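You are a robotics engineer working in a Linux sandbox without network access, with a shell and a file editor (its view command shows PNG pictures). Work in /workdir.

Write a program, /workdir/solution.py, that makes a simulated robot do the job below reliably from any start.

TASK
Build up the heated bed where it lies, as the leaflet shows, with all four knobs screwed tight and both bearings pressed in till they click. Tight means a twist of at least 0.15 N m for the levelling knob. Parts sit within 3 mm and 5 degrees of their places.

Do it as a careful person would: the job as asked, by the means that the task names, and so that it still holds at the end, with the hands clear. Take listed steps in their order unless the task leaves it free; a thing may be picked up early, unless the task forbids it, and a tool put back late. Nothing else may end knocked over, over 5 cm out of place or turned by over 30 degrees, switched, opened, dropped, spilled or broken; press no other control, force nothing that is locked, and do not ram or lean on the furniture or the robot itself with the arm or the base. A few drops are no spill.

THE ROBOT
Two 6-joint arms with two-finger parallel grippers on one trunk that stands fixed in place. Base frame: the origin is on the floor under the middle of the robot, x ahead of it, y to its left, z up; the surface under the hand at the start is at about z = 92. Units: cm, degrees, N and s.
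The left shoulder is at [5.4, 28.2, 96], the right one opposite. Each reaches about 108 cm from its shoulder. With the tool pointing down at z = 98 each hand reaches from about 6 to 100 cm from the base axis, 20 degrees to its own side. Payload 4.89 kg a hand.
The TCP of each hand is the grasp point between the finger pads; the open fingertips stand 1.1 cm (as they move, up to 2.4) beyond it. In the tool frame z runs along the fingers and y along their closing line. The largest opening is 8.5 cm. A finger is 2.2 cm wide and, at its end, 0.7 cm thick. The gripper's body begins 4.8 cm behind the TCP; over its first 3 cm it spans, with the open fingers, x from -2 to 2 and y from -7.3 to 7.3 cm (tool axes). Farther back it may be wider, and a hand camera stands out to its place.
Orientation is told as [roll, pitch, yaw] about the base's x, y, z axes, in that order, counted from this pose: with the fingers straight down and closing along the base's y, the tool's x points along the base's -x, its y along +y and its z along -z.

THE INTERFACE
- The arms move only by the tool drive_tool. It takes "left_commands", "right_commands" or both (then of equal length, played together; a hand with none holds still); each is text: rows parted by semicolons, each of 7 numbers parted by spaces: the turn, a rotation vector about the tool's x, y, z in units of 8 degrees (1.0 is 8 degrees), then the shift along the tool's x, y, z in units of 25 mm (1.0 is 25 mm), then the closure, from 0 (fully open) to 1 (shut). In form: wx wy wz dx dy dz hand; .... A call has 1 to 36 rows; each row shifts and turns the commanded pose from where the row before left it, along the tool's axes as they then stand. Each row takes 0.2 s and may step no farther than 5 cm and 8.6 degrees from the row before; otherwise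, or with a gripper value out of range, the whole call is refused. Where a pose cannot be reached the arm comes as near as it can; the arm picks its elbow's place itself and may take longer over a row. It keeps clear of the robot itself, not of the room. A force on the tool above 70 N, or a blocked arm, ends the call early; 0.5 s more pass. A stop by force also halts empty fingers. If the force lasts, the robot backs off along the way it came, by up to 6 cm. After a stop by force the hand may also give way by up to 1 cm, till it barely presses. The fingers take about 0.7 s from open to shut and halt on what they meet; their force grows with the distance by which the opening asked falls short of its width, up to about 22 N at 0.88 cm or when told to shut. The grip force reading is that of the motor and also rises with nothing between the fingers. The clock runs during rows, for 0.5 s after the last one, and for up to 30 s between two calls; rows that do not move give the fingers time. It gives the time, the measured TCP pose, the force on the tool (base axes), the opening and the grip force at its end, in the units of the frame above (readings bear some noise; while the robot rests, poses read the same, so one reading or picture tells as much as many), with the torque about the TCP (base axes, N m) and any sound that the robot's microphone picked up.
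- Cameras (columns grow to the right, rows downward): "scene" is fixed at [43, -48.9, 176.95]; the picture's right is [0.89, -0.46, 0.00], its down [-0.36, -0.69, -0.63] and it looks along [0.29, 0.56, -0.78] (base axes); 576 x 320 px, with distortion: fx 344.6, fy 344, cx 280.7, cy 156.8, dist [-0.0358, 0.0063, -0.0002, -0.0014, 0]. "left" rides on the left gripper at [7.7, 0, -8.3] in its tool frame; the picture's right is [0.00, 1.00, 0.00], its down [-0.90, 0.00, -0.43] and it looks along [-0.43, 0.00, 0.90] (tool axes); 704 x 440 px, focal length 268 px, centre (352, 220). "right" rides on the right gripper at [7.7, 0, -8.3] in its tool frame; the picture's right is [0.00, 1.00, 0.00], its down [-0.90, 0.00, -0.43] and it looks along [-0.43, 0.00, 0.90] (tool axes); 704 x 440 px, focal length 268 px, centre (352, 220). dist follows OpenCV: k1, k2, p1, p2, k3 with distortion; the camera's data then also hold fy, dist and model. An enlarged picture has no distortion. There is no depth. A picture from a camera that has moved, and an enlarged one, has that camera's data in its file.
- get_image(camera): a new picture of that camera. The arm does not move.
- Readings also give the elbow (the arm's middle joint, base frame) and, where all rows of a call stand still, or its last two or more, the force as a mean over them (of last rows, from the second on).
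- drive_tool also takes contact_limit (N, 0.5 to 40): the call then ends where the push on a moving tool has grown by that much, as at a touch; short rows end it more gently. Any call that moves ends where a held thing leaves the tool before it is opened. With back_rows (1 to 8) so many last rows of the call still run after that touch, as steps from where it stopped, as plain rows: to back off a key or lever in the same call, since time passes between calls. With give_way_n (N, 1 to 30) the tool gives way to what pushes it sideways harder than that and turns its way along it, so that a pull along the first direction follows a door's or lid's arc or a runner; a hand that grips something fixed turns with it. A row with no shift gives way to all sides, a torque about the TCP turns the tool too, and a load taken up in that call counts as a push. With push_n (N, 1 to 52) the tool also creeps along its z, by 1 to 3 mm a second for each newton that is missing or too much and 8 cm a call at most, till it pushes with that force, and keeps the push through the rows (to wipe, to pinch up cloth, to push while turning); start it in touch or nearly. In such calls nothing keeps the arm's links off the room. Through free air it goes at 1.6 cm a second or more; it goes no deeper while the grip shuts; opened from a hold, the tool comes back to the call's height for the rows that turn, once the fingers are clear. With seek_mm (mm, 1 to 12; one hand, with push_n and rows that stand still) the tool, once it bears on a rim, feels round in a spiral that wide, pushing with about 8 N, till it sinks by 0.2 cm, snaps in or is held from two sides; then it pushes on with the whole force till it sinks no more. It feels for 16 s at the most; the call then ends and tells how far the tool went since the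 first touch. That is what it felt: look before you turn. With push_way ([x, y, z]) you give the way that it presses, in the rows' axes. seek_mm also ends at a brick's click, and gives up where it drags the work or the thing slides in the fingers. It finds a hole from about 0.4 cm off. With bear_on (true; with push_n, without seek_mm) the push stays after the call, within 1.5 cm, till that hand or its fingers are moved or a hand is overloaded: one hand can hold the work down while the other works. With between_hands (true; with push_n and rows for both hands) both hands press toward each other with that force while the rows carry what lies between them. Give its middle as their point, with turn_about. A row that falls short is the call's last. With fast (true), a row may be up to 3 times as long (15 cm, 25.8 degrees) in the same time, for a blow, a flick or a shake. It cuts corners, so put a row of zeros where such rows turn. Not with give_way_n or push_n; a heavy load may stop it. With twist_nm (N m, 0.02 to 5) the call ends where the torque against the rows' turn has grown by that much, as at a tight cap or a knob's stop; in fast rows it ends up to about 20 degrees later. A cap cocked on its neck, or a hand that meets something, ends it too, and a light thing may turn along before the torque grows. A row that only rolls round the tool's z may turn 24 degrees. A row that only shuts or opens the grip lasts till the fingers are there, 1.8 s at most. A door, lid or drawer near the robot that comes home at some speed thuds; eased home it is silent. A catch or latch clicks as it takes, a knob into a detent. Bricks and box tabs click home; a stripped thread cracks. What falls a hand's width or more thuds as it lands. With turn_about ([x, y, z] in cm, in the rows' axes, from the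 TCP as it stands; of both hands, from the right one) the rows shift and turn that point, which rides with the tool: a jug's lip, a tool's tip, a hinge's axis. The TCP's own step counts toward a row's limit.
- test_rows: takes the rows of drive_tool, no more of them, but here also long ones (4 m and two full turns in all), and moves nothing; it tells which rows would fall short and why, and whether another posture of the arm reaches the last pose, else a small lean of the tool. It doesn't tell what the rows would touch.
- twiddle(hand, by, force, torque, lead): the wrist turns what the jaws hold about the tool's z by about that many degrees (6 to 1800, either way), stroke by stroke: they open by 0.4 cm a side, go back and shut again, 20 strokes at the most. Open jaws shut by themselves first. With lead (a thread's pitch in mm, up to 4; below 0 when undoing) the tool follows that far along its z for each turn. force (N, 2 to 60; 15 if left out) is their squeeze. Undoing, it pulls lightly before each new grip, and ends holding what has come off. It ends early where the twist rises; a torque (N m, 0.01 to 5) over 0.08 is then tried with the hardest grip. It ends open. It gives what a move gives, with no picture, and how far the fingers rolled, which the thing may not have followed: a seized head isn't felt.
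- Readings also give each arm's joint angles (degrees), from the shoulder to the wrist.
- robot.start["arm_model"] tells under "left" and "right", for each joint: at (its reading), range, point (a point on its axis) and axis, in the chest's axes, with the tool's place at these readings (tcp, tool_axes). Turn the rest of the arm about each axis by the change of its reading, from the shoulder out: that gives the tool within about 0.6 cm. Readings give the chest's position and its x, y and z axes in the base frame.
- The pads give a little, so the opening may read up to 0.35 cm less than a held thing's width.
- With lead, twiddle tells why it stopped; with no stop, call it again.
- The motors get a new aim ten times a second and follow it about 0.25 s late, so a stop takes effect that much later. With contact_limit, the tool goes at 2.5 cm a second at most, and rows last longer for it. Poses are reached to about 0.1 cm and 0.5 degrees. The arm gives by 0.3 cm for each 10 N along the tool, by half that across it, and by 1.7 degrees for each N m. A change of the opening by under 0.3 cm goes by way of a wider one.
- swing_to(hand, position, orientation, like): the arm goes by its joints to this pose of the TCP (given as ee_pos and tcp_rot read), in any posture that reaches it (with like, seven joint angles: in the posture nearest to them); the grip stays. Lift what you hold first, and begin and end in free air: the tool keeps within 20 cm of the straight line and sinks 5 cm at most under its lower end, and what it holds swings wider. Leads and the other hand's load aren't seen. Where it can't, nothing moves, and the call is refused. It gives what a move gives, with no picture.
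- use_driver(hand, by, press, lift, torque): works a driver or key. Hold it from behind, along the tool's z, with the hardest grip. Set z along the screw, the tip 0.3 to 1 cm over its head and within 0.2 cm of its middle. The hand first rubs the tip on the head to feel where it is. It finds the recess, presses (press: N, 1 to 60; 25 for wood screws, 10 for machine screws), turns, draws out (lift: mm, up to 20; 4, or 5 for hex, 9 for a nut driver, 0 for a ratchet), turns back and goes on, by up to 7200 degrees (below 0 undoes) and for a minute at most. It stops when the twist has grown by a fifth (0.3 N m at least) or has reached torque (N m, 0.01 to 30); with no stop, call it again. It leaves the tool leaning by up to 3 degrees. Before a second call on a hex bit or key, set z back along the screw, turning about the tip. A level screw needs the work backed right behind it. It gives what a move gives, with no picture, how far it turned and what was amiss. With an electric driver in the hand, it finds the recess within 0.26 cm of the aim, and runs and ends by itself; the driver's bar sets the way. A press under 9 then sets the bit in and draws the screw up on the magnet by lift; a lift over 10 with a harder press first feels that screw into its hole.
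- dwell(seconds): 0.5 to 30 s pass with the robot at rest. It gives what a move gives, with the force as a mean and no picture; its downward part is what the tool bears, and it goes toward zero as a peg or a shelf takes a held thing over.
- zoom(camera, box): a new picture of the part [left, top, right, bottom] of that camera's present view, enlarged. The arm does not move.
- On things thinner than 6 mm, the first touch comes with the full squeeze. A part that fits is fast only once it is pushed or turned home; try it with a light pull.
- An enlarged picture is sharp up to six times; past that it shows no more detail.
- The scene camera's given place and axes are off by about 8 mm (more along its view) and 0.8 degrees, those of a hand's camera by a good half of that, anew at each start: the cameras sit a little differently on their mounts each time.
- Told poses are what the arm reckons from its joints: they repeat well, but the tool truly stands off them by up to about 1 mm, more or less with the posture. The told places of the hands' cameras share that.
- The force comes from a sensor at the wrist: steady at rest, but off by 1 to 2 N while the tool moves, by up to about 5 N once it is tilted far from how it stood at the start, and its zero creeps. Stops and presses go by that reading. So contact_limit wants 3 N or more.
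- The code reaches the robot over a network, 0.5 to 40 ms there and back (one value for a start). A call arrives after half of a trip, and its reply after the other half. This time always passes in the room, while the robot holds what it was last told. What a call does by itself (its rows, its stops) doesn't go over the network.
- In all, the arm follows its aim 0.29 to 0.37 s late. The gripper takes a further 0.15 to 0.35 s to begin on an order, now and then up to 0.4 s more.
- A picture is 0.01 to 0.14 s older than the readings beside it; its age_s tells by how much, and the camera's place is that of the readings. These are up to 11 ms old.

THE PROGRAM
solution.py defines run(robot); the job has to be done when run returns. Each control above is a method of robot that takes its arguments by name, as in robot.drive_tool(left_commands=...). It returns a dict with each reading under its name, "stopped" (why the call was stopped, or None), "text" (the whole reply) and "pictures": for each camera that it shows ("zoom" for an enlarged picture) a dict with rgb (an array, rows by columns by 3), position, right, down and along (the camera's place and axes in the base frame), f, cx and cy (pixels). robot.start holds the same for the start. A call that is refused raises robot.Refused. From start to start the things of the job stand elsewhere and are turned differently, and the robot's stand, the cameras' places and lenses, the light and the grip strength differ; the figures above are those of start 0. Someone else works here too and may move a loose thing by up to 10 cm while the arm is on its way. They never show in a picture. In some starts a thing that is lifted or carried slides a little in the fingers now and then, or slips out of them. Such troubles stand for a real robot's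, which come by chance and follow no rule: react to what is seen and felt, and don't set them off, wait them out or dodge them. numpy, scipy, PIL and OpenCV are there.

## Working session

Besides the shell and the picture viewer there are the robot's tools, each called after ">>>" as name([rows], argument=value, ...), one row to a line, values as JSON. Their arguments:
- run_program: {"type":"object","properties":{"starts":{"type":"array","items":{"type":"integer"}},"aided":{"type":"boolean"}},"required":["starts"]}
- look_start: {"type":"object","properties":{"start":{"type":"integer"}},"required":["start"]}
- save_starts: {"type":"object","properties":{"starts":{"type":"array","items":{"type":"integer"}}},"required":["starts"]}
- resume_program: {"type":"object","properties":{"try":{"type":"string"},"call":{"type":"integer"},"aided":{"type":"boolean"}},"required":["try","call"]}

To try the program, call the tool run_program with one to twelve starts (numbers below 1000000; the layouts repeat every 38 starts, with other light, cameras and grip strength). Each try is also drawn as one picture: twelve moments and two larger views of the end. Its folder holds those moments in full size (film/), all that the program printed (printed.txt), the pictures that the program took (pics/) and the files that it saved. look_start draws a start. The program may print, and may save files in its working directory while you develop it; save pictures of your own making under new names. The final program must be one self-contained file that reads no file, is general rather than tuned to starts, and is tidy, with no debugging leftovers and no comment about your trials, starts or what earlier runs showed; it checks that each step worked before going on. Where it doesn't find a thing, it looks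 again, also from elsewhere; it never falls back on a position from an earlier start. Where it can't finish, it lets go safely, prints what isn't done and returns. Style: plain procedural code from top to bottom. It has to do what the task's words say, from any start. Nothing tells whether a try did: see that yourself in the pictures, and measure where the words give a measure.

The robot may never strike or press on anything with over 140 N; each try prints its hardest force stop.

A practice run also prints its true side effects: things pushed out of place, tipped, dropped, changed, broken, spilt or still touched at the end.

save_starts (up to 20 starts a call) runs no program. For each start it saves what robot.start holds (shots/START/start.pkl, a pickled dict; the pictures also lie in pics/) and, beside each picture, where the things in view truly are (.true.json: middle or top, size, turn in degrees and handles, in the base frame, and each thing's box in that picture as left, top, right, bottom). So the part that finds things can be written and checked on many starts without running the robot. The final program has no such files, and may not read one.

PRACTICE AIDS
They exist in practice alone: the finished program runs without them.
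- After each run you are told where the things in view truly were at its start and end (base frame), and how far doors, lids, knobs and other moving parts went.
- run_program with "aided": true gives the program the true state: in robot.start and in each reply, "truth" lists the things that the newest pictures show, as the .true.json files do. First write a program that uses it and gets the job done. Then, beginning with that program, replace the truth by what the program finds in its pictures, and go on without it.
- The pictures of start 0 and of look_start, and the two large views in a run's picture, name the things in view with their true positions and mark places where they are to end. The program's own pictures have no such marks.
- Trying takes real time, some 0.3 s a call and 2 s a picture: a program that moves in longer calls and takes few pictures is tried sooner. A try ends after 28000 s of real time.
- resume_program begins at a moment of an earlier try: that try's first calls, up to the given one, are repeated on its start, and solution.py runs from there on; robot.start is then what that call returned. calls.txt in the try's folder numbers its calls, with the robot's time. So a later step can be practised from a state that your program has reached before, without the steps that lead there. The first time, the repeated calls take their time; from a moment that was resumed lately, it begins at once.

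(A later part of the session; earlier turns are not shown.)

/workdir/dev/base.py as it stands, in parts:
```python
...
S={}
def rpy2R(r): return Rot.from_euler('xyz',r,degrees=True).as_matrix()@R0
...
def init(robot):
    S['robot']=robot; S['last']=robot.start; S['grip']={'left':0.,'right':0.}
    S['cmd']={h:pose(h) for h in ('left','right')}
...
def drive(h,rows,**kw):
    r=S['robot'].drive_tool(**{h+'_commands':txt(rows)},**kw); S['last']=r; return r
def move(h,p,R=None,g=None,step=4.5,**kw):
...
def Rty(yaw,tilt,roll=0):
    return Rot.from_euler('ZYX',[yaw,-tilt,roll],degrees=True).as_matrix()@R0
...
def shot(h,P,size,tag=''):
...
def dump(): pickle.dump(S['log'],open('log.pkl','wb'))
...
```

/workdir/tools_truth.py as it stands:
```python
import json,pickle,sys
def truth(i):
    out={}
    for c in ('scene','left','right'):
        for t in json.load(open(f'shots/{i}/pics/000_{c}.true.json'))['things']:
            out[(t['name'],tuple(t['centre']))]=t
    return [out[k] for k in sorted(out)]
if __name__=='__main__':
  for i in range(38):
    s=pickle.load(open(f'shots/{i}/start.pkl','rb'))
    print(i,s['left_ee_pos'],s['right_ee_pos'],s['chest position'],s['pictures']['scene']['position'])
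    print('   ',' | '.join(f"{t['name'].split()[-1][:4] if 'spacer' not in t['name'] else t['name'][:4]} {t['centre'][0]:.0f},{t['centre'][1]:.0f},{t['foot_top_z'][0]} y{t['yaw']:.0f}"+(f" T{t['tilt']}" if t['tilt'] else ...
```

View /workdir/pics/a.png

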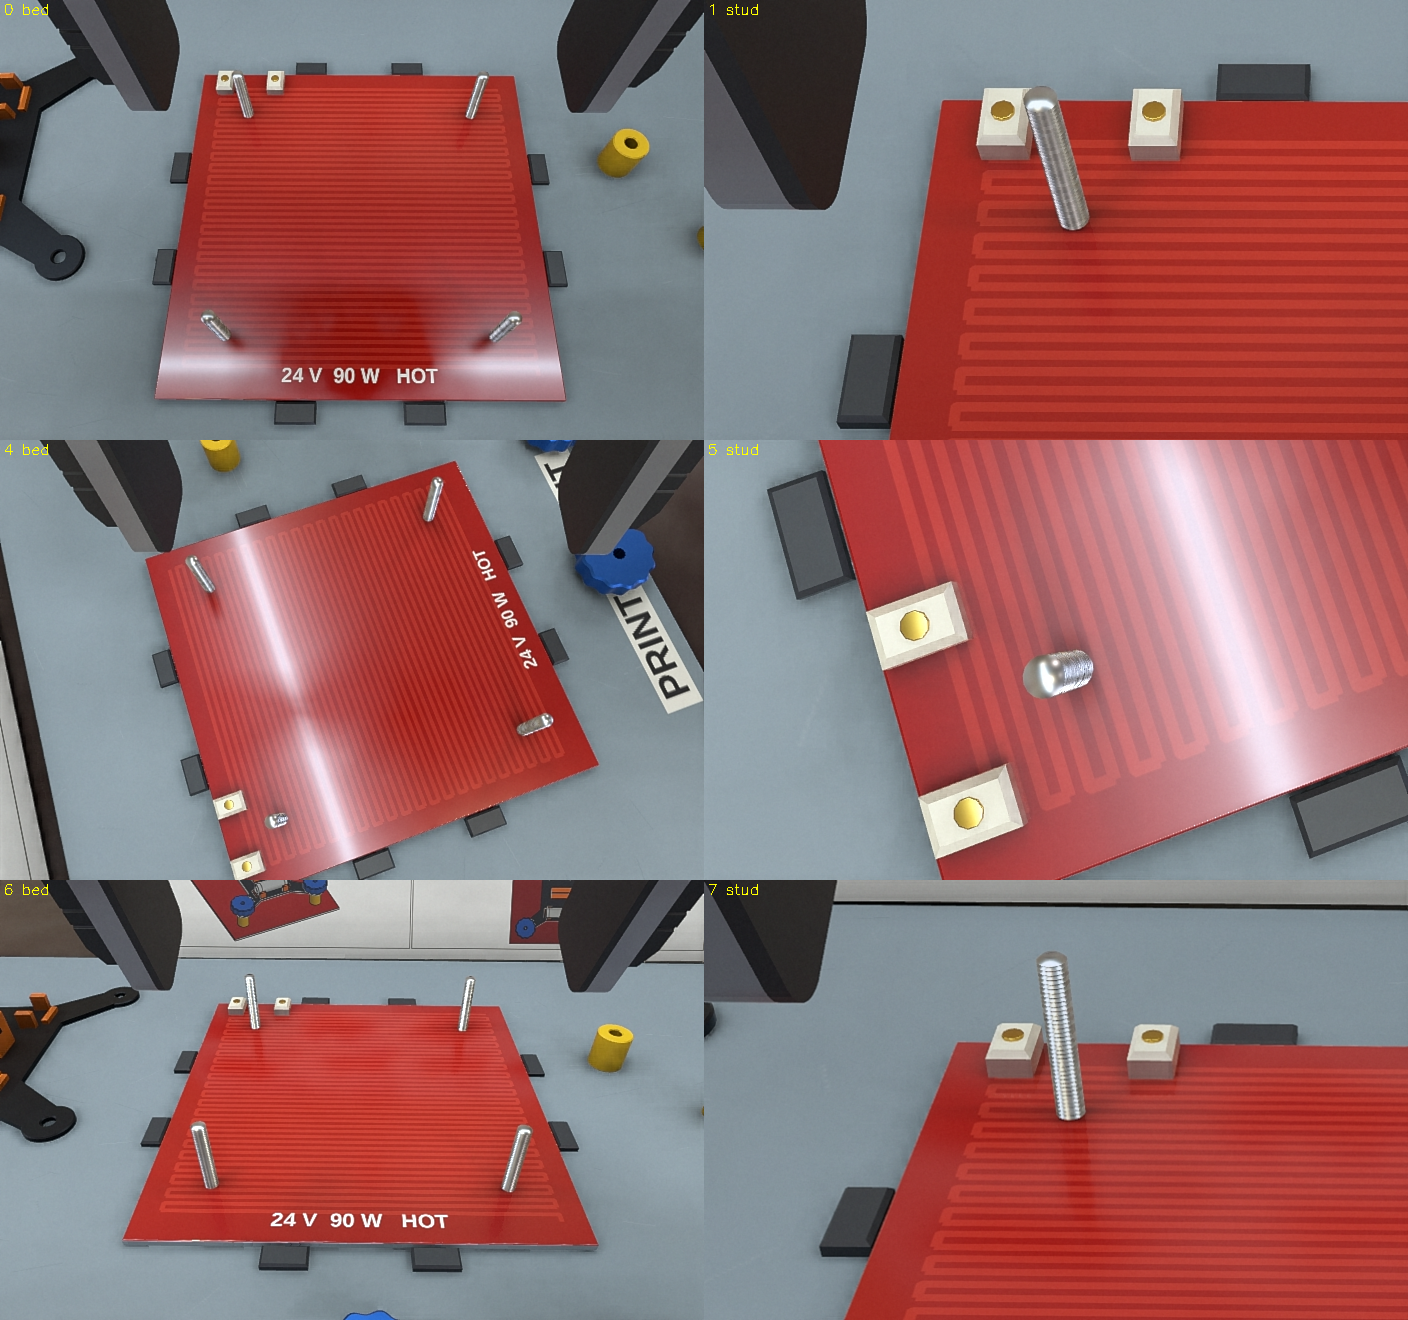

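View /workdir/pics/b.png

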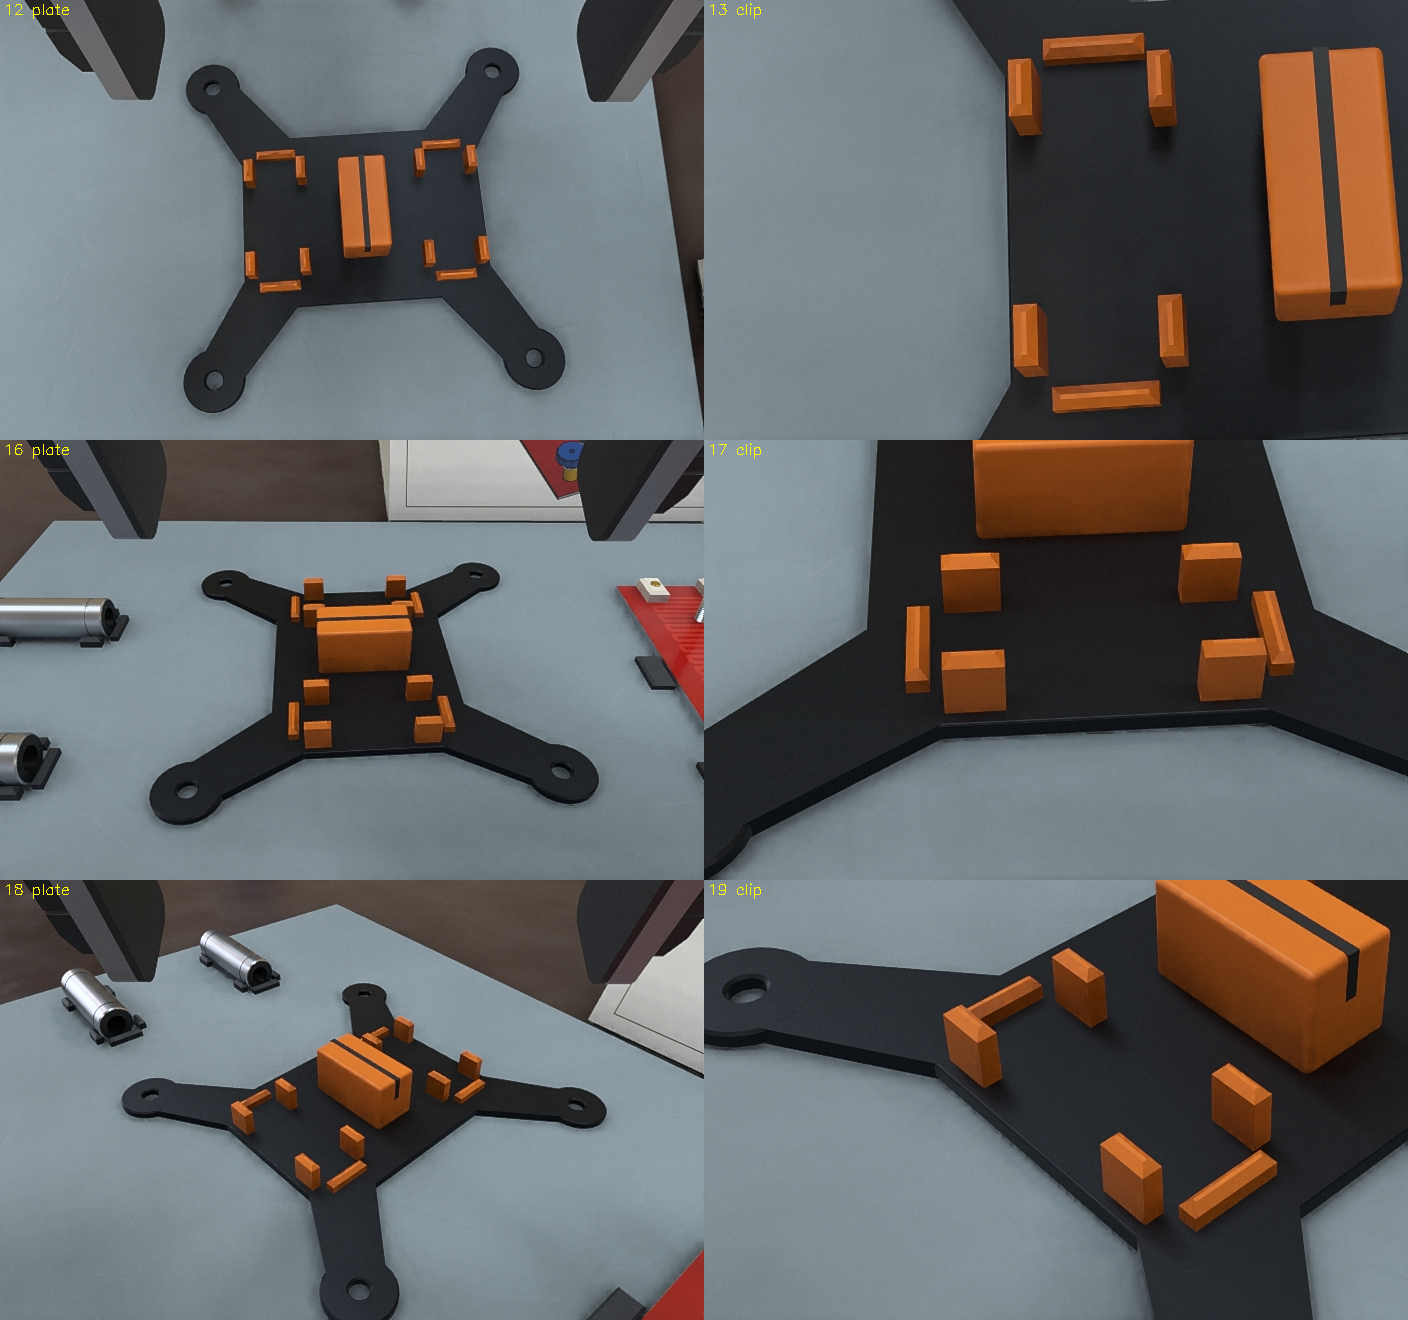

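View /workdir/pics/c.png

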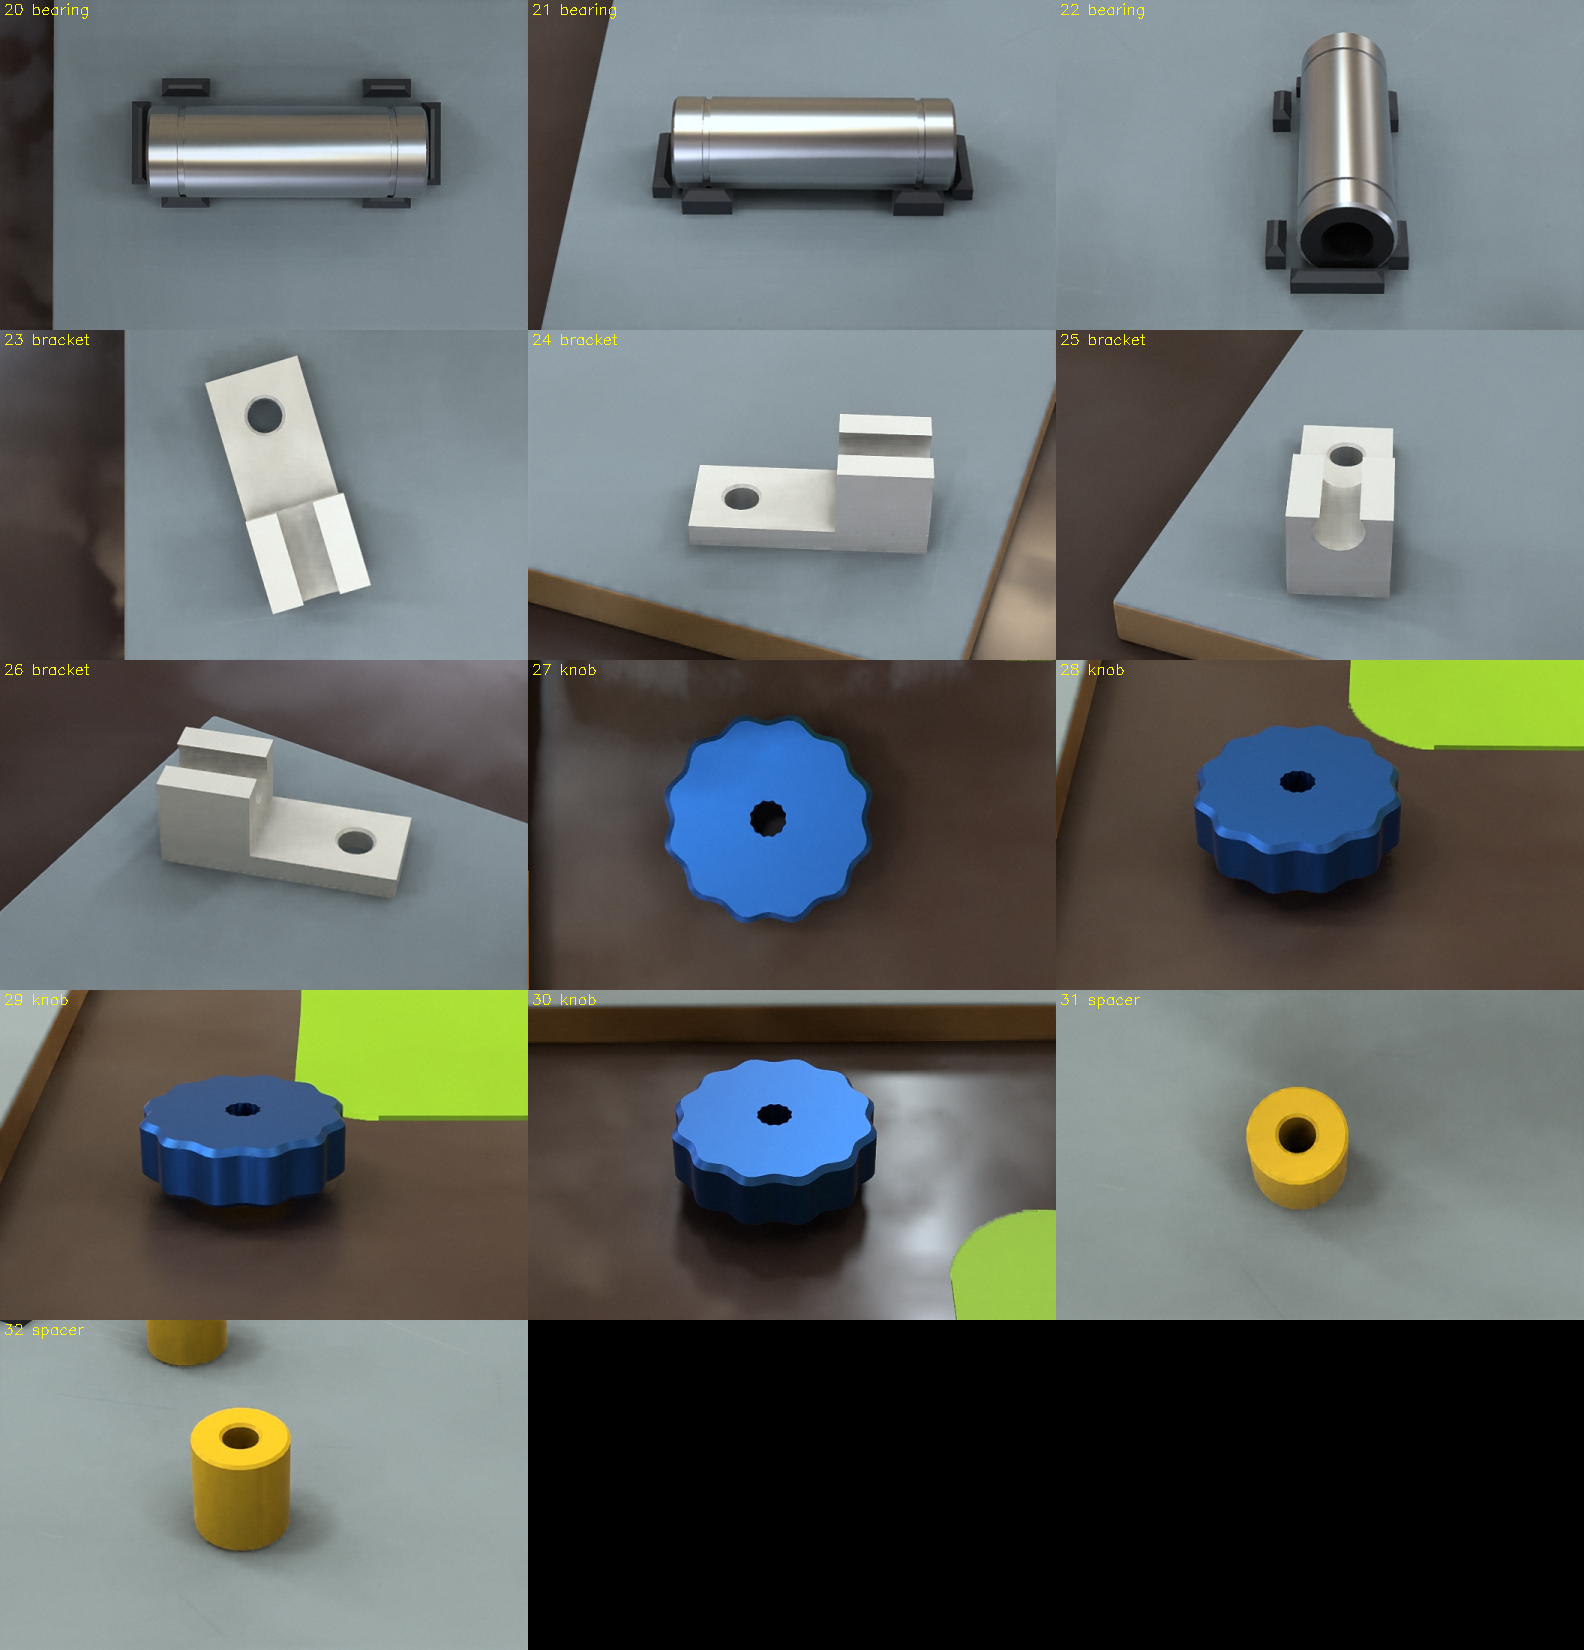

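```bash
cd /workdir; python3 - <<'E'
import pickle,numpy as np,sys
sys.path.insert(0,'dev')
from base import *
np.set_printoptions(precision=3,suppress=True,linewidth=160)
L=pickle.load(open('runs/005_start0/log.pkl','rb'))
for l in L[::3]:
    c=l['pic']; C=np.stack([c['right'],c['down'],c['along']],1)
    print(l['hand'],l['R'].T@(c['position']-l['p']), (l['R'].T@C).T.ravel(),c['f'])
for i in range(0,38,3):
    s=pickle.load(open(f'shots/{i}/start.pkl','rb'))
    for h in ('left','right'):
        c=s['pictures'][h]; R=rpy2R(s[h+'_tcp_rot']); C=np.stack([c['right'],c['down'],c['along']],1)
        print(i,h,R.T@(c['position']-s[h+'_ee_pos']),(R.T@C).T.ravel(),c['f'],c['cx'],c['cy'],c['rgb'].shape,c.get('dist'))
E
```

```text
left [ 7.74 -0.02 -8.25] [-0.002  1.    -0.001 -0.903 -0.002 -0.429 -0.429  0.     0.903] 529.6
left [ 7.68  -0.054 -8.253] [-0.001  1.     0.001 -0.904 -0.001 -0.428 -0.428 -0.001  0.904] 1615.1
left [ 7.747 -0.008 -8.274] [-0.002  1.     0.001 -0.904 -0.002 -0.428 -0.428 -0.001  0.904] 527.3
left [ 7.728  0.    -8.282] [-0.001  1.    -0.003 -0.903 -0.002 -0.43  -0.43   0.002  0.903] 1601.4
left [ 7.674  0.019 -8.242] [-0.001  1.    -0.002 -0.903 -0.002 -0.43  -0.43   0.002  0.903] 577.9
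left [ 7.668 -0.052 -8.244] [-0.002  1.     0.002 -0.903 -0.001 -0.43  -0.43  -0.002  0.903] 1533.8
left [ 7.764  0.    -8.277] [-0.002  1.    -0.001 -0.903 -0.002 -0.43  -0.43   0.     0.903] 577.9
left [ 7.763 -0.046 -8.28 ] [-0.001  1.    -0.001 -0.903 -0.001 -0.429 -0.429  0.     0.903] 1615.1
left [ 7.7   -0.062 -8.256] [-0.001  1.     0.001 -0.903 -0.    -0.429 -0.429 -0.002  0.903] 1596.0
right [ 7.708 -0.009 -8.31 ] [-0.001  1.    -0.001 -0.903 -0.001 -0.429 -0.429  0.001  0.903] 1615.1
right [ 7.673 -0.    -8.308] [-0.003  1.    -0.001 -0.902 -0.002 -0.431 -0.431 -0.001  0.902] 1596.0
0 left [ 7.73 -0.02 -8.22] [-0.002  1.    -0.001 -0.903 -0.002 -0.429 -0.429 -0.     0.903] 268.4 352.0 220.0 (440, 704, 3) None
0 right [ 7.69 -0.01 -8.37] [-0.002  1.    -0.002 -0.903 -0.002 -0.429 -0.429  0.001  0.903] 268.4 352.0 220.0 (440, 704, 3) None
3 left [ 7.68 -0.06 -8.25] [ 0.001  1.     0.001 -0.903  0.001 -0.429 -0.429 -0.001  0.903] 268.4 352.0 220.0 (440, 704, 3) None
3 right [ 7.686  0.03  -8.313] [ 0.001  1.     0.001 -0.903  0.001 -0.429 -0.429 -0.001  0.903] 268.4 352.0 220.0 (440, 704, 3) None
6 left [ 7.64  -0.027 -8.22 ] [-0.     1.     0.    -0.902 -0.    -0.431 -0.431 -0.     0.902] 268.4 352.0 220.0 (440, 704, 3) None
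6 right [ 7.69 -0.03 -8.32] [ 0.     1.    -0.001 -0.902 -0.    -0.431 -0.431  0.001  0.902] 268.4 352.0 220.0 (440, 704, 3) None
9 left [ 7.68 -0.03 -8.26] [ 0.001  1.     0.001 -0.903  0.001 -0.43  -0.43  -0.001  0.903] 268.4 352.0 220.0 (440, 704, 3) None
9 right [ 7.7   0.04 -8.33] [ 0.     1.    -0.    -0.903  0.    -0.43  -0.43   0.     0.903] 268.4 352.0 220.0 (440, 704, 3) None
12 left [ 7.67  0.01 -8.26] [ 0.001  1.    -0.001 -0.903  0.001 -0.43  -0.43   0.001  0.903] 268.4 352.0 220.0 (440, 704, 3) None
12 right [ 7.675 -0.01  -8.333] [ 0.001  1.    -0.001 -0.903  0.    -0.43  -0.43   0.001  0.903] 268.4 352.0 220.0 (440, 704, 3) None
15 left [ 7.636 -0.01  -8.253] [-0.001  1.     0.001 -0.903 -0.    -0.43  -0.43  -0.001  0.903] 268.4 352.0 220.0 (440, 704, 3) None
15 right [ 7.665  0.    -8.333] [-0.     1.     0.    -0.903 -0.    -0.429 -0.429 -0.     0.903] 268.4 352.0 220.0 (440, 704, 3) None
18 left [ 7.72 -0.01 -8.22] [ 0.     1.    -0.001 -0.902 -0.    -0.431 -0.431  0.001  0.902] 268.4 352.0 220.0 (440, 704, 3) None
18 right [ 7.69  0.03 -8.32] [ 0.     1.    -0.001 -0.903 -0.    -0.43  -0.43   0.001  0.903] 268.4 352.0 220.0 (440, 704, 3) None
21 left [ 7.66  0.05 -8.25] [-0.002  1.     0.001 -0.903 -0.001 -0.43  -0.43  -0.002  0.903] 268.4 352.0 220.0 (440, 704, 3) None
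21 right [ 7.68  0.   -8.33] [-0.002  1.     0.    -0.903 -0.002 -0.43  -0.43  -0.001  0.903] 268.4 352.0 220.0 (440, 704, 3) None
24 left [ 7.69   0.037 -8.27 ] [ 0.001  1.    -0.001 -0.902  0.001 -0.431 -0.431  0.001  0.902] 268.4 352.0 220.0 (440, 704, 3) None
24 right [ 7.645  0.    -8.343] [ 0.001  1.    -0.    -0.902  0.001 -0.432 -0.432  0.001  0.902] 268.4 352.0 220.0 (440, 704, 3) None
27 left [ 7.7  -0.03 -8.23] [ 0.001  1.    -0.    -0.903  0.001 -0.429 -0.429  0.001  0.903] 268.4 352.0 220.0 (440, 704, 3) None
27 right [ 7.68  0.02 -8.31] [ 0.001  1.    -0.001 -0.903  0.    -0.43  -0.43   0.002  0.903] 268.4 352.0 220.0 (440, 704, 3) None
30 left [ 7.674  0.01  -8.247] [-0.001  1.     0.001 -0.902 -0.    -0.431 -0.431 -0.001  0.902] 268.4 352.0 220.0 (440, 704, 3) None
30 right [ 7.69 -0.03 -8.32] [-0.001  1.     0.    -0.903 -0.001 -0.43  -0.43  -0.001  0.903] 268.4 352.0 220.0 (440, 704, 3) None
33 left [ 7.706 -0.01  -8.243] [ 0.001  1.     0.001 -0.902  0.002 -0.432 -0.432 -0.001  0.902] 268.4 352.0 220.0 (440, 704, 3) None
33 right [ 7.72  0.   -8.38] [ 0.001  1.     0.001 -0.902  0.001 -0.431 -0.431 -0.001  0.902] 268.4 352.0 220.0 (440, 704, 3) None
36 left [ 7.71  0.08 -8.25] [-0.001  1.     0.001 -0.903 -0.001 -0.429 -0.429 -0.001  0.903] 268.4 352.0 220.0 (440, 704, 3) None
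36 right [ 7.685 -0.001 -8.337] [-0.001  1.    -0.    -0.903 -0.001 -0.43  -0.43  -0.     0.903] 268.4 352.0 220.0 (440, 704, 3) None
```

```bash
cd /workdir; cat > dev/ba0.py <<'E'
import pickle,numpy as np,sys,cv2
sys.path.insert(0,'dev')
from base import *
from scipy.optimize import least_squares
from scipy.ndimage import map_coordinates,gaussian_filter1d
np.set_printoptions(precision=3,suppress=True,linewidth=160)
L=pickle.load(open('runs/005_start0/log.pkl','rb'))
def cam(pic,c):
    C=np.stack([pic['right'],pic['down'],pic['along']],1)
    return pic['position']+C@c[:3], C@Rot.from_rotvec(np.radians(c[3:6])).as_matrix()
def pr(pic,c,P):
    o,C=cam(pic,c); q=(np.atleast_2d(P)-o)@C
    return q[:,:2]/q[:,2:]*pic['f']+[pic['cx'],pic['cy']]
def bedpts(b,pic):
    x,y,z,yaw,sx,sy,th=b; t=np.linspace(-.95,.95,40); P=[];T=[]
    R=Rot.from_euler('z',yaw,degrees=True).as_matrix()
    for n,d,a,s in (([1,0,0],[0,1,0],sx,sy),([-1,0,0],[0,-1,0],sx,sy),([0,1,0],[-1,0,0],sy,sx),([0,-1,0],[1,0,0],sy,sx)):
        n=R@n;d=R@d; m=np.array([x,y,z])+n*a/2
        if (pic['position']-m)@n>0: m=m-[0,0,th]
        P.append(m+t[:,None]*d*s/2);T.append(np.tile(n,(len(t),1)));
    return np.vstack(P),np.vstack(T)
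def search(ch,uv,n,R):
    s=np.arange(-R,R+.01,.5); X=uv[:,None,:]+s[None,:,None]*n[:,None,:]
    v=map_coordinates(ch,[X[...,1]-.5,X[...,0]-.5],order=1,cval=np.nan)
    g=-gaussian_filter1d(v,2,axis=1,order=1); ok=np.isfinite(g).all(1); g=np.nan_to_num(g)
    k=np.clip(g.argmax(1),1,len(s)-2); i=np.arange(len(k)); a,b,c=g[i,k-1],g[i,k],g[i,k+1]
    d=s[k]+.5*np.clip(.5*(a-c)/np.minimum(a-2*b+c,-1e-6),-1,1)
    return uv+d[:,None]*n, ok&(b>4)
if __name__=='__main__':
  pics=[l['pic'] for l in L if l['tag']=='bed']
  x=np.array([0,0,0,0,0,0,79.3,10,93.2,0,14,14,0.05])
  for R in (25,10,4,3):
    obs=[]
    for p in pics:
        im=p['rgb'].astype(float); ch=im[...,0]-(im[...,1]+im[...,2])/2
        P,N=bedpts(x[6:],p); T=np.cross(N,[0,0,1]); uv=pr(p,x,P); t=pr(p,x,P+.01*T)-uv; n=t[:,::-1]*[1,-1]; n/=np.linalg.norm(n,axis=1)[:,None]
        n*=np.sign(((pr(p,x,P+.01*N)-uv)*n).sum(1))[:,None]
        e,ok=search(ch,uv,n,R); obs.append((p,e,n,ok))
    f=lambda x:np.concatenate([((pr(p,x,bedpts(x[6:],p)[0])-e)*n).sum(1)[ok] for p,e,n,ok in obs])
    s=least_squares(f,x,loss='soft_l1',f_scale=.5); x=s.x
    print(x,np.median(abs(s.fun)),len(s.fun))
  print(np.sqrt(np.diag(np.linalg.inv(s.jac.T@s.jac))))
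  for p,e,n,ok in obs: r=((pr(p,x,bedpts(x[6:],p)[0])-e)*n).sum(1); print([round(np.median(r[i*40:i*40+40][ok[i*40:i*40+40]]),2) for i in range(4)])
  np.save('dev/c0.npy',x)
E
python3 dev/ba0.py
```

```text
[ 0.212  0.165 -7.312  0.664  0.42  -0.313 79.287  9.991 93.216  0.101 20.695 20.821  0.044] 0.44725770195569103 618
[ 0.36  -0.191 -5.568  0.157  0.343 -0.615 79.276 10.031 93.112  0.312 19.819 19.825 -0.031] 0.17252190082697005 742
[ 0.357 -0.195 -5.523  0.149  0.347 -0.608 79.275 10.031 93.112  0.305 19.788 19.795 -0.03 ] 0.16806122853834973 735
[ 0.359 -0.196 -5.55   0.148  0.345 -0.608 79.276 10.031 93.112  0.304 19.807 19.813 -0.03 ] 0.16712281576398552 734
[0.063 0.036 2.12  0.058 0.127 0.193 0.007 0.006 0.035 0.224 1.417 1.418 0.033]
[np.float64(0.03), np.float64(-0.18), np.float64(0.22), np.float64(-0.0)]
[np.float64(0.21), np.float64(0.17), np.float64(-0.01), np.float64(0.24)]
[np.float64(0.07), np.float64(0.02), np.float64(0.08), np.float64(-0.22)]
[np.float64(0.04), np.float64(0.05), np.float64(0.17), np.float64(0.27)]
[np.float64(-0.16), np.float64(-0.01), np.float64(-0.04), np.float64(0.04)]
```

```bash
cd /workdir; python3 - <<'E'
from tools_truth import truth
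for t in truth(3): print(t)
E
sed -i 's/s=least_squares(f,x,loss/s=least_squares(lambda x:np.r_[f(x),100*(x[10:12]-16),100*(x[12]-0.02)],x,loss/; s/0,14,14,0.05/0,16,16,0.02/' dev/ba0.py; python3 dev/ba0.py
```

```text
{'name': 'bed kit board', 'centre': [74.3, 10.0, 92.6], 'size': [70.0, 29.0, 1.3], 'yaw': -90.0, 'tilt': 0, 'foot_top_z': [92.0, 93.3], 'box': [352, 213, 704, 348]}
{'name': 'cable bracket', 'centre': [58.3, 8.3, 92.8], 'size': [1.6, 3.9, 1.6], 'yaw': 179.0, 'tilt': 90, 'foot_top_z': [92.0, 93.6], 'box': [551, 199, 587, 214]}
{'name': 'carriage plate', 'centre': [59.7, 30.1, 93.9], 'size': [13.1, 13.1, 2.1], 'yaw': -133.0, 'tilt': 6, 'foot_top_z': [92.0, 95.9], 'box': [650, 199, 704, 267]}
{'name': 'heated bed', 'centre': [74.3, 10.0, 94.5], 'size': [16.0, 16.0, 3.3], 'yaw': -90.0, 'tilt': 0, 'foot_top_z': [92.9, 96.2], 'box': [503, 251, 613, 328]}
{'name': 'levelling knob', 'centre': [62.8, -9.0, 93.6], 'size': [3.4, 3.4, 1.4], 'yaw': 7.0, 'tilt': 0, 'foot_top_z': [92.9, 94.3], 'box': [442, 224, 465, 245]}
{'name': 'levelling knob', 'centre': [68.5, -19.8, 93.6], 'size': [3.4, 3.4, 1.4], 'yaw': -67.0, 'tilt': 0, 'foot_top_z': [92.9, 94.3], 'box': [373, 255, 393, 275]}
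{'name': 'levelling knob', 'centre': [75.0, -20.5, 93.6], 'size': [3.4, 3.4, 1.4], 'yaw': -40.0, 'tilt': 0, 'foot_top_z': [92.9, 94.3], 'box': [367, 286, 387, 304]}
{'name': 'levelling knob', 'centre': [81.1, -3.4, 93.6], 'size': [3.4, 3.4, 1.4], 'yaw': -58.0, 'tilt': 0, 'foot_top_z': [92.9, 94.3]}
{'name': 'linear bearing', 'centre': [72.2, 41.0, 93.6], 'size': [4.5, 1.5, 1.5], 'yaw': -90.0, 'tilt': 11, 'foot_top_z': [92.8, 94.5]}
{'name': 'linear bearing', 'centre': [79.2, 41.0, 93.6], 'size': [4.5, 1.5, 1.5], 'yaw': -90.0, 'tilt': 11, 'foot_top_z': [92.8, 94.5], 'box': [697, 310, 704, 319]}
{'name': 'long spacer', 'centre': [57.9, -12.7, 92.9], 'size': [1.6, 1.6, 1.8], 'yaw': 125.0, 'tilt': 0, 'foot_top_z': [92.0, 93.8], 'box': [425, 197, 439, 211]}
{'name': 'long spacer', 'centre': [70.3, -5.3, 93.8], 'size': [1.6, 1.6, 1.8], 'yaw': 103.0, 'tilt': 0, 'foot_top_z': [92.9, 94.7], 'box': [461, 267, 473, 274]}
{'name': 'long spacer', 'centre': [87.7, -23.2, 93.8], 'size': [1.6, 1.6, 1.8], 'yaw': -71.0, 'tilt': 0, 'foot_top_z': [92.9, 94.7], 'box': [357, 340, 365, 353]}
{'name': 'short spacer', 'centre': [74.7, -11.2, 93.6], 'size': [1.6, 1.6, 1.4], 'yaw': -34.0, 'tilt': 0, 'foot_top_z': [92.9, 94.3], 'box': [424, 288, 435, 300]}
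[ 0.343 -0.195  0.133  0.086  0.206 -0.287 79.26  10.023 93.116 -0.037 15.996 16.004 -0.01 ] 0.183848047531883 738
[ 0.331 -0.17   0.12   0.127  0.241 -0.394 79.262 10.024 93.132  0.066 15.997 16.003 -0.003] 0.18049255638126413 740
[ 0.334 -0.173  0.122  0.121  0.236 -0.387 79.262 10.024 93.131  0.058 15.997 16.003 -0.003] 0.18038503359830643 738
[ 0.334 -0.174  0.122  0.119  0.233 -0.387 79.262 10.024 93.131  0.057 15.998 16.003 -0.002] 0.17914517401405644 737
[0.053 0.03  0.033 0.065 0.12  0.174 0.004 0.005 0.031 0.204 0.009 0.01  0.03 ]
[np.float64(-0.17), np.float64(-0.14), np.float64(0.08), np.float64(-0.06)]
[np.float64(0.11), np.float64(0.31), np.float64(-0.05), np.float64(0.24)]
[np.float64(0.17), np.float64(-0.06), np.float64(0.01), np.float64(-0.1)]
[np.float64(0.25), np.float64(0.13), np.float64(0.52), np.float64(0.29)]
[np.float64(-0.09), np.float64(-0.19), np.float64(-0.18), np.float64(-0.01)]
```

```bash
cd /workdir; cat > dev/rect.py <<'E'
from ba0 import *
c0=np.load('dev/c0.npy')
def rect(pic,c,O,U,V,w,h,s):
    u,v=np.meshgrid((np.arange(int(w*s))+.5)/s-w/2,(np.arange(int(h*s))+.5)/s-h/2)
    P=np.array(O)+u[...,None]*np.array(U)+v[...,None]*np.array(V)
    uv=pr(pic,c,P.reshape(-1,3)).reshape(u.shape+(2,)).astype(np.float32)-.5
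    im=cv2.remap(np.ascontiguousarray(pic['rgb'][...,::-1]),uv[...,0],uv[...,1],cv2.INTER_CUBIC)
    return im
def grid(im,w,h,s,st=1):
    for k in np.arange(-20,20,st):
        x=int((k+w/2)*s);y=int((k+h/2)*s)
        for kk in np.arange(-20,20,st):
            cv2.circle(im,(x,int((kk+h/2)*s)),1,(0,255,0) if k and kk else (255,0,255),-1)
    return im
def tri(obs,c=c0):
    A=np.zeros((3,3));b=np.zeros(3)
    for i,u,v in obs:
        p=L[i]['pic'];o,C=cam(p,c); d=C@[(704-u-.5-p['cx'])/p['f'],(440-v-.5-p['cy'])/p['f'],1]; d/=np.linalg.norm(d)
        M=np.eye(3)-np.outer(d,d);A+=M;b+=M@o
    return np.linalg.solve(A,b)
def hit(i,u,v,z,c=c0):
    p=L[i]['pic'];o,C=cam(p,c); d=C@[(704-u-.5-p['cx'])/p['f'],(440-v-.5-p['cy'])/p['f'],1]
    return o+d*(z-o[2])/d[2]
if __name__=='__main__':
    B=c0[6:9]
    print('stud tip',tri([(1,1041-704,92),(7,1051-704,955-880),(5,1042-704,675-440)])-B)
    print('stud feet',[hit(0,u,v,B[2])-B for u,v in ((247,114),(472,115),(225,335),(497,336))])
    print('term',tri([(1,1002-704,110),(7,1013-704,1035-880),(5,968-704,812-440)])-B,tri([(1,1153-704,111),(7,1153-704,1037-880),(5,914-704,625-440)])-B)
    print([hit(1,u-704,v,B[2])-B for u,v in ((979,159),(1031,160),(1130,159),(1178,159))])
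    H=[tri([(12,a,b),(16,c,d-440),(18,e,f-880)]) for a,b,c,d,e,f in ((212,88,187,791,150,1094),(492,71,225,582,364,993),(534,357,475,574,577,1105),(214,380,562,771,359,1290))]
    print(np.array(H)); m=np.mean(H,0); print(m,[np.linalg.norm(H[i]-H[i-1]) for i in range(4)])
    d=H[1]-H[0]+H[2]-H[3]; d[2]=0; d/=np.linalg.norm(d); e=np.cross([0,0,1],d); print(d)
    Rm=np.stack([d,e,[0,0,1]],1)
    for n,o in dict(blk=[(17,978-704,536-440),(19,1310-704,1072-880)],).items(): pass
    print('blk foot',[(hit(17,u-704,v-440,m[2])-m)@Rm for u,v in ((976,537),(1189,529),(943,712),(1006,710),(1199,701),(1261,699),(945,612),(1000,610),(1180,603),(1236,601),(907,692),(929,692),(1271,675),(1294,675))])
    ims=[grid(rect(L[12]['pic'],c0,m,-e,-d,15,15,45),15,15,45),grid(rect(L[13]['pic'],c0,m+[0,0,.9]-2*d,-e,-d,6,6,112.5),6,6,112.5,.5)]
    print('bracket',tri([(24,(742-528)/.75,(498-330)/.75),(23,265/.75,(415-330)/.75),(26,356/.75,(841-660)/.75)]))
    for nm,o in dict(a=((205,382),(689,526),(411,818)),b=((297,356),(699,465),(398,879)),c=((272,613),(934,477),(185,727)),d=((370,585),(932,417),(157,783)),e=((246,521),(837,474),(273,739))).items():
        print(nm,tri([(23,o[0][0]/.75,(o[0][1]-330)/.75),(24,(o[1][0]-528)/.75,(o[1][1]-330)/.75),(26,o[2][0]/.75,(o[2][1]-660)/.75)]))
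    print('clip top',(tri([(13,1021-704,83),(17,974-704,654-440),(19,969-704,1015-880)])-m)@Rm,(tri([(13,1159-704,73),(17,971-704,556-440),(19,1079-704,960-880)])-m)@Rm,(tri([(13,1026-704,327),(17,1233-704,643-440),(19,1132-704,1147-880)])-m)@Rm)
    print('end top',(tri([(13,1093-704,46),(17,918-704,642-440),(19,1003-704,993-880)])-m)@Rm)
    print('blk',(tri([(13,1338-704,291),(19,1355-704,955-880)])-m)@Rm)
    cv2.imwrite('pics/a.png',np.hstack(ims))
E
python3 dev/rect.py
```

```text
stud tip [5.524 5.487 3.026]
stud feet [array([5.51 , 5.566, 0.   ]), array([ 5.508, -5.621,  0.   ]), array([-5.509,  5.482,  0.   ]), array([-5.483, -5.625,  0.   ])]
term [7.312 6.766 0.543] [7.319 4.244 0.526]
[array([6.757, 7.225, 0.   ]), array([6.74 , 6.346, 0.   ]), array([6.77 , 4.679, 0.   ]), array([6.774, 3.87 , 0.   ])]
[[76.38  34.1   93.137]
 [87.358 34.867 93.165]
 [88.158 23.915 93.112]
 [77.169 23.125 93.097]]
[82.266 29.002 93.128] [np.float64(11.003087105915718), np.float64(11.005242735013864), np.float64(10.981780565870318), np.float64(11.017299165418184)]
[0.997 0.071 0.   ]
blk foot [array([-0.663,  1.593,  0.   ]), array([-0.681, -1.672,  0.   ]), array([-4.139,  2.105,  0.   ]), array([-4.157,  1.273,  0.   ]), array([-4.163, -1.301,  0.   ]), array([-4.18 , -2.133,  0.   ]), array([-2.259,  2.07 ,  0.   ]), array([-2.268,  1.285,  0.   ]), array([-2.287, -1.308,  0.   ]), array([-2.297, -2.12 ,  0.   ]), array([-3.755,  2.586,  0.   ]), array([-3.774,  2.291,  0.   ]), array([-3.759, -2.349,  0.   ]), array([-3.779, -2.662,  0.   ])]
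bracket [69.057 42.631 93.233]
a [69.596 43.623 93.255]
b [70.061 42.103 93.269]
c [65.858 42.499 94.468]
d [66.308 40.975 94.467]
e [67.305 42.93  94.468]
clip top [-4.013  1.702  0.989] [-2.139  1.7    0.971] [-4.006 -1.657  0.957]
end top [-3.063  2.439  0.345]
blk [ 0.016 -1.602  1.797]
```

View /workdir/pics/a.png

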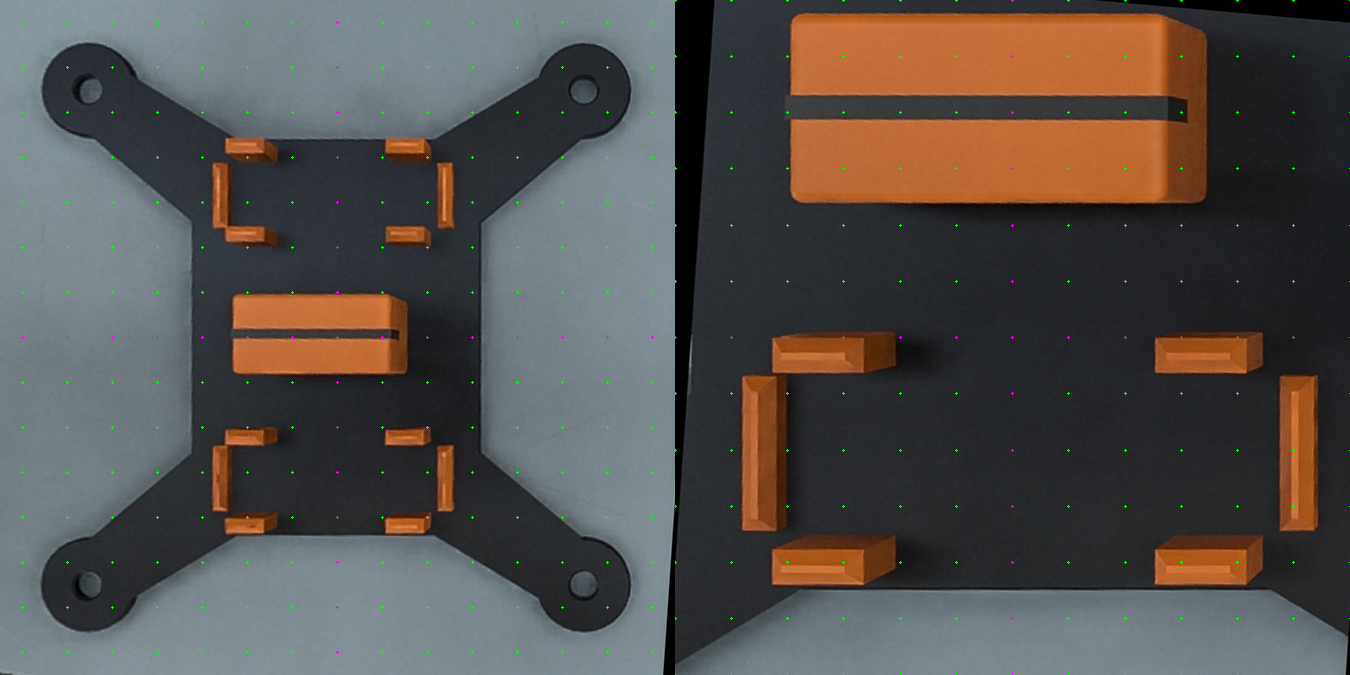

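```bash
cd /workdir; cat >> dev/base.py <<'E'
def st(h,tag=''):
    r=S['last']; extra={k:v for k,v in r.items() if not k.startswith(('left_','right_','chest','left j','right j')) and k not in('text','pictures','truth','t') and v is not None}
    print(tag,r['t'],r[h+'_ee_pos'],r[h+'_tcp_rot'],'F',r[h+'_wrist_force'],'T',r[h+'_wrist_torque'],'w',r[h+'_opening'],r[h+'_gripper_force'],extra)
def still(h,n=1,g=None,**kw):
    if g is not None: S['grip'][h]=g
    return drive(h,[[0]*6+[S['grip'][h]]]*n,**kw)
def call(name,**kw):
    S['last']=getattr(S['robot'],name)(**kw); return S['last']
E
cat dev/base.py > solution.py; cat >> solution.py <<'E'
def run(robot):
    init(robot)
    h='right'
    move('left',[45,40,120])
    move(h,[66,-15,100]); st(h,'moved')
    for i in range(3): call('dwell',seconds=.5); st(h,'dwell')
    still(h); st(h,'still'); still(h); st(h,'still')
    move(h,[66,-15,100]); st(h,'moved'); move(h,[66,-15,100]); st(h,'moved')
    for g in (1,.8,.6,.4,.2,0):
        still(h,1,g); st(h,f'g{g}')
        shot(h,np.array(S['last'][h+'_ee_pos'])-[0,0,1.5],9 if g<.5 else 5,f'g{g}')
        move(h,[66,-15,92],contact_limit=4); st(h,'touch')
        if g==1:
            still(h,3); st(h,'still'); still(h,3); st(h,'still')
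            drive(h,[[0,0,0,0,0,.08,1]]); st(h,'2mm'); still(h,3); st(h,'still');still(h,3); st(h,'still')
            drive(h,[[0,0,0,0,0,.08,1]]); st(h,'2mm'); still(h,3); st(h,'still')
        move(h,[66,-15,98])
    still(h,1,.8)
    for t in (15,30,-30,-50):
        move(h,[66,-15,98],Rty(0,t)); move(h,[66,-15,92],contact_limit=4); st(h,f'touch {t}');move(h,[66,-15,98])
    call('get_image',camera='scene')
    move(h,[66,-15,102],Rty(0,45)); call('zoom',camera='scene',box=[380,120,560,220]); move(h,[66,-15,92],contact_limit=4); st(h,f'touch 45');move(h,[66,-15,102])
    move(h,[66,-15,102],Rty(0,0))
    dump()
E
```

```text
(no output)
```

>>> run_program(starts=[11])

```text
start 11: the program crashed; ended at 64 s after 54 calls; force stops 0; side effects: none; picture: runs/006_start11/film.png
truly, at the start (base frame, cm): cable bracket middle [57.9, -1.7, 93.7], turned -115.0 degrees; short spacer middle [80.6, 0.3, 93.6], turned -54.0 degrees; long spacer middle [60.4, -27.5, 93.8], turned -95.0 degrees; long spacer middle [50.7, -3.8, 92.9], turned 4.0 degrees; long spacer middle [59.2, 12.8, 93.8], turned 31.0 degrees; carriage plate middle [72.3, 19.0, 93.9], turned -86.0 degrees; levelling knob middle [77.5, -13.9, 93.6], turned 36.0 degrees; levelling knob middle [55.1, -30.8, 93.6], turned -4.0 degrees; levelling knob middle [76.1, -21.2, 93.6], turned -84.0 degrees; levelling knob middle [55.2, -13.1, 93.6], turned -46.0 degrees; linear bearing middle [67.2, 31.0, 93.6], turned -90.0 degrees; linear bearing middle [74.2, 31.0, 93.6], turned -90.0 degrees; heated bed middle [69.3, 0.0, 94.5], turned -90.0 degrees; bed kit board middle [69.3, 0.0, 92.6], turned -90.0 degrees
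truly, at the end (base frame, cm): cable bracket middle [57.9, -1.7, 93.7], turned -115.0 degrees; short spacer middle [80.6, 0.3, 93.6], turned -54.0 degrees; long spacer middle [60.4, -27.5, 93.8], turned -95.0 degrees; long spacer middle [50.7, -3.8, 92.9], turned 4.0 degrees; long spacer middle [59.2, 12.8, 93.8], turned 31.0 degrees; carriage plate middle [72.3, 19.0, 93.9], turned -86.0 degrees; levelling knob middle [77.5, -13.9, 93.6], turned 36.0 degrees; levelling knob middle [55.1, -30.8, 93.6], turned -4.0 degrees; levelling knob middle [76.1, -21.2, 93.6], turned -84.0 degrees; levelling knob middle [55.2, -13.1, 93.6], turned -46.0 degrees; linear bearing middle [67.2, 31.0, 93.6], turned -90.0 degrees; linear bearing middle [74.2, 31.0, 93.6], turned -90.0 degrees; heated bed middle [69.3, 0.0, 94.5], turned -90.0 degrees; bed kit board middle [69.3, 0.0, 92.6], turned -90.0 degrees; print bed leaflet middle [94.2, 0.0, 105.3], turned -90.0 degrees
s on the row's line, as far along as the tool got
touch 30 54.1 [65.98, -15.03, 95.62] [-0.1, -30.0, 0.2] F [0.5, 0.7, -0.1] T [-0.08, -0.07, 0.0] w 1.68 0.0 {'stopped': "stopped in row 2 (right hand): the force on the tool changed by as much as was asked; the commanded pose now lies on the row's line, as far along as the tool got", 'stopped in row 2 (right hand)': "the force on the tool changed by as much as was asked; the commanded pose now lies on the row's line, as far along as the tool got"}
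stopped stopped in row 2 (right hand): the force on the tool changed by as much as was asked; the commanded pose now lies on the row's line, as far along as the tool got
touch -30 59.2 [66.02, -14.97, 95.56] [0.2, 30.1, -0.1] F [0.2, -0.7, 1.8] T [0.09, 0.07, -0.03] w 1.68 0.0 {'stopped': "stopped in row 2 (right hand): the force on the tool changed by as much as was asked; the commanded pose now lies on the row's line, as far along as the tool got", 'stopped in row 2 (right hand)': "the force on the tool changed by as much as was asked; the commanded pose now lies on the row's line, as far along as the tool got"}
stopped stopped in row 2 (right hand): the force on the tool changed by as much as was asked; the commanded pose now lies on the row's line, as far along as the tool got
touch -50 63.4 [65.94, -15.03, 95.31] [-0.2, 50.1, -0.2] F [1.2, -0.8, 1.8] T [0.17, 0.11, -0.1] w 1.68 0.4 {'stopped': "stopped in row 2 (right hand): the force on the tool changed by as much as was asked; the commanded pose now lies on the row's line, as far along as the tool got", 'stopped in row 2 (right hand)': "the force on the tool changed by as much as was asked; the commanded pose now lies on the row's line, as far along as the tool got"}
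Traceback (most recent call last):
  File "solution.py", line 86, in run
    move(h,[66,-15,102],Rty(0,45)); call('zoom',camera='scene',box=[380,120,560,220]); move(h,[66,-15,92],contact_limit=4); st(h,f'touch 45');move(h,[66,-15,102])
    ~~~~^^^^^^^^^^^^^^^^^^^^^^^^^^
  File "solution.py", line 25, in move
    p0,Rc=pose(h)
          ~~~~^^^
  File "solution.py", line 11, in pose
    r=S['last']; return np.array(r[h+'_ee_pos'],float), rpy2R(r[h+'_tcp_rot'])
                                 ~^^^^^^^^^^^^^
KeyError: 'right_ee_pos'
```

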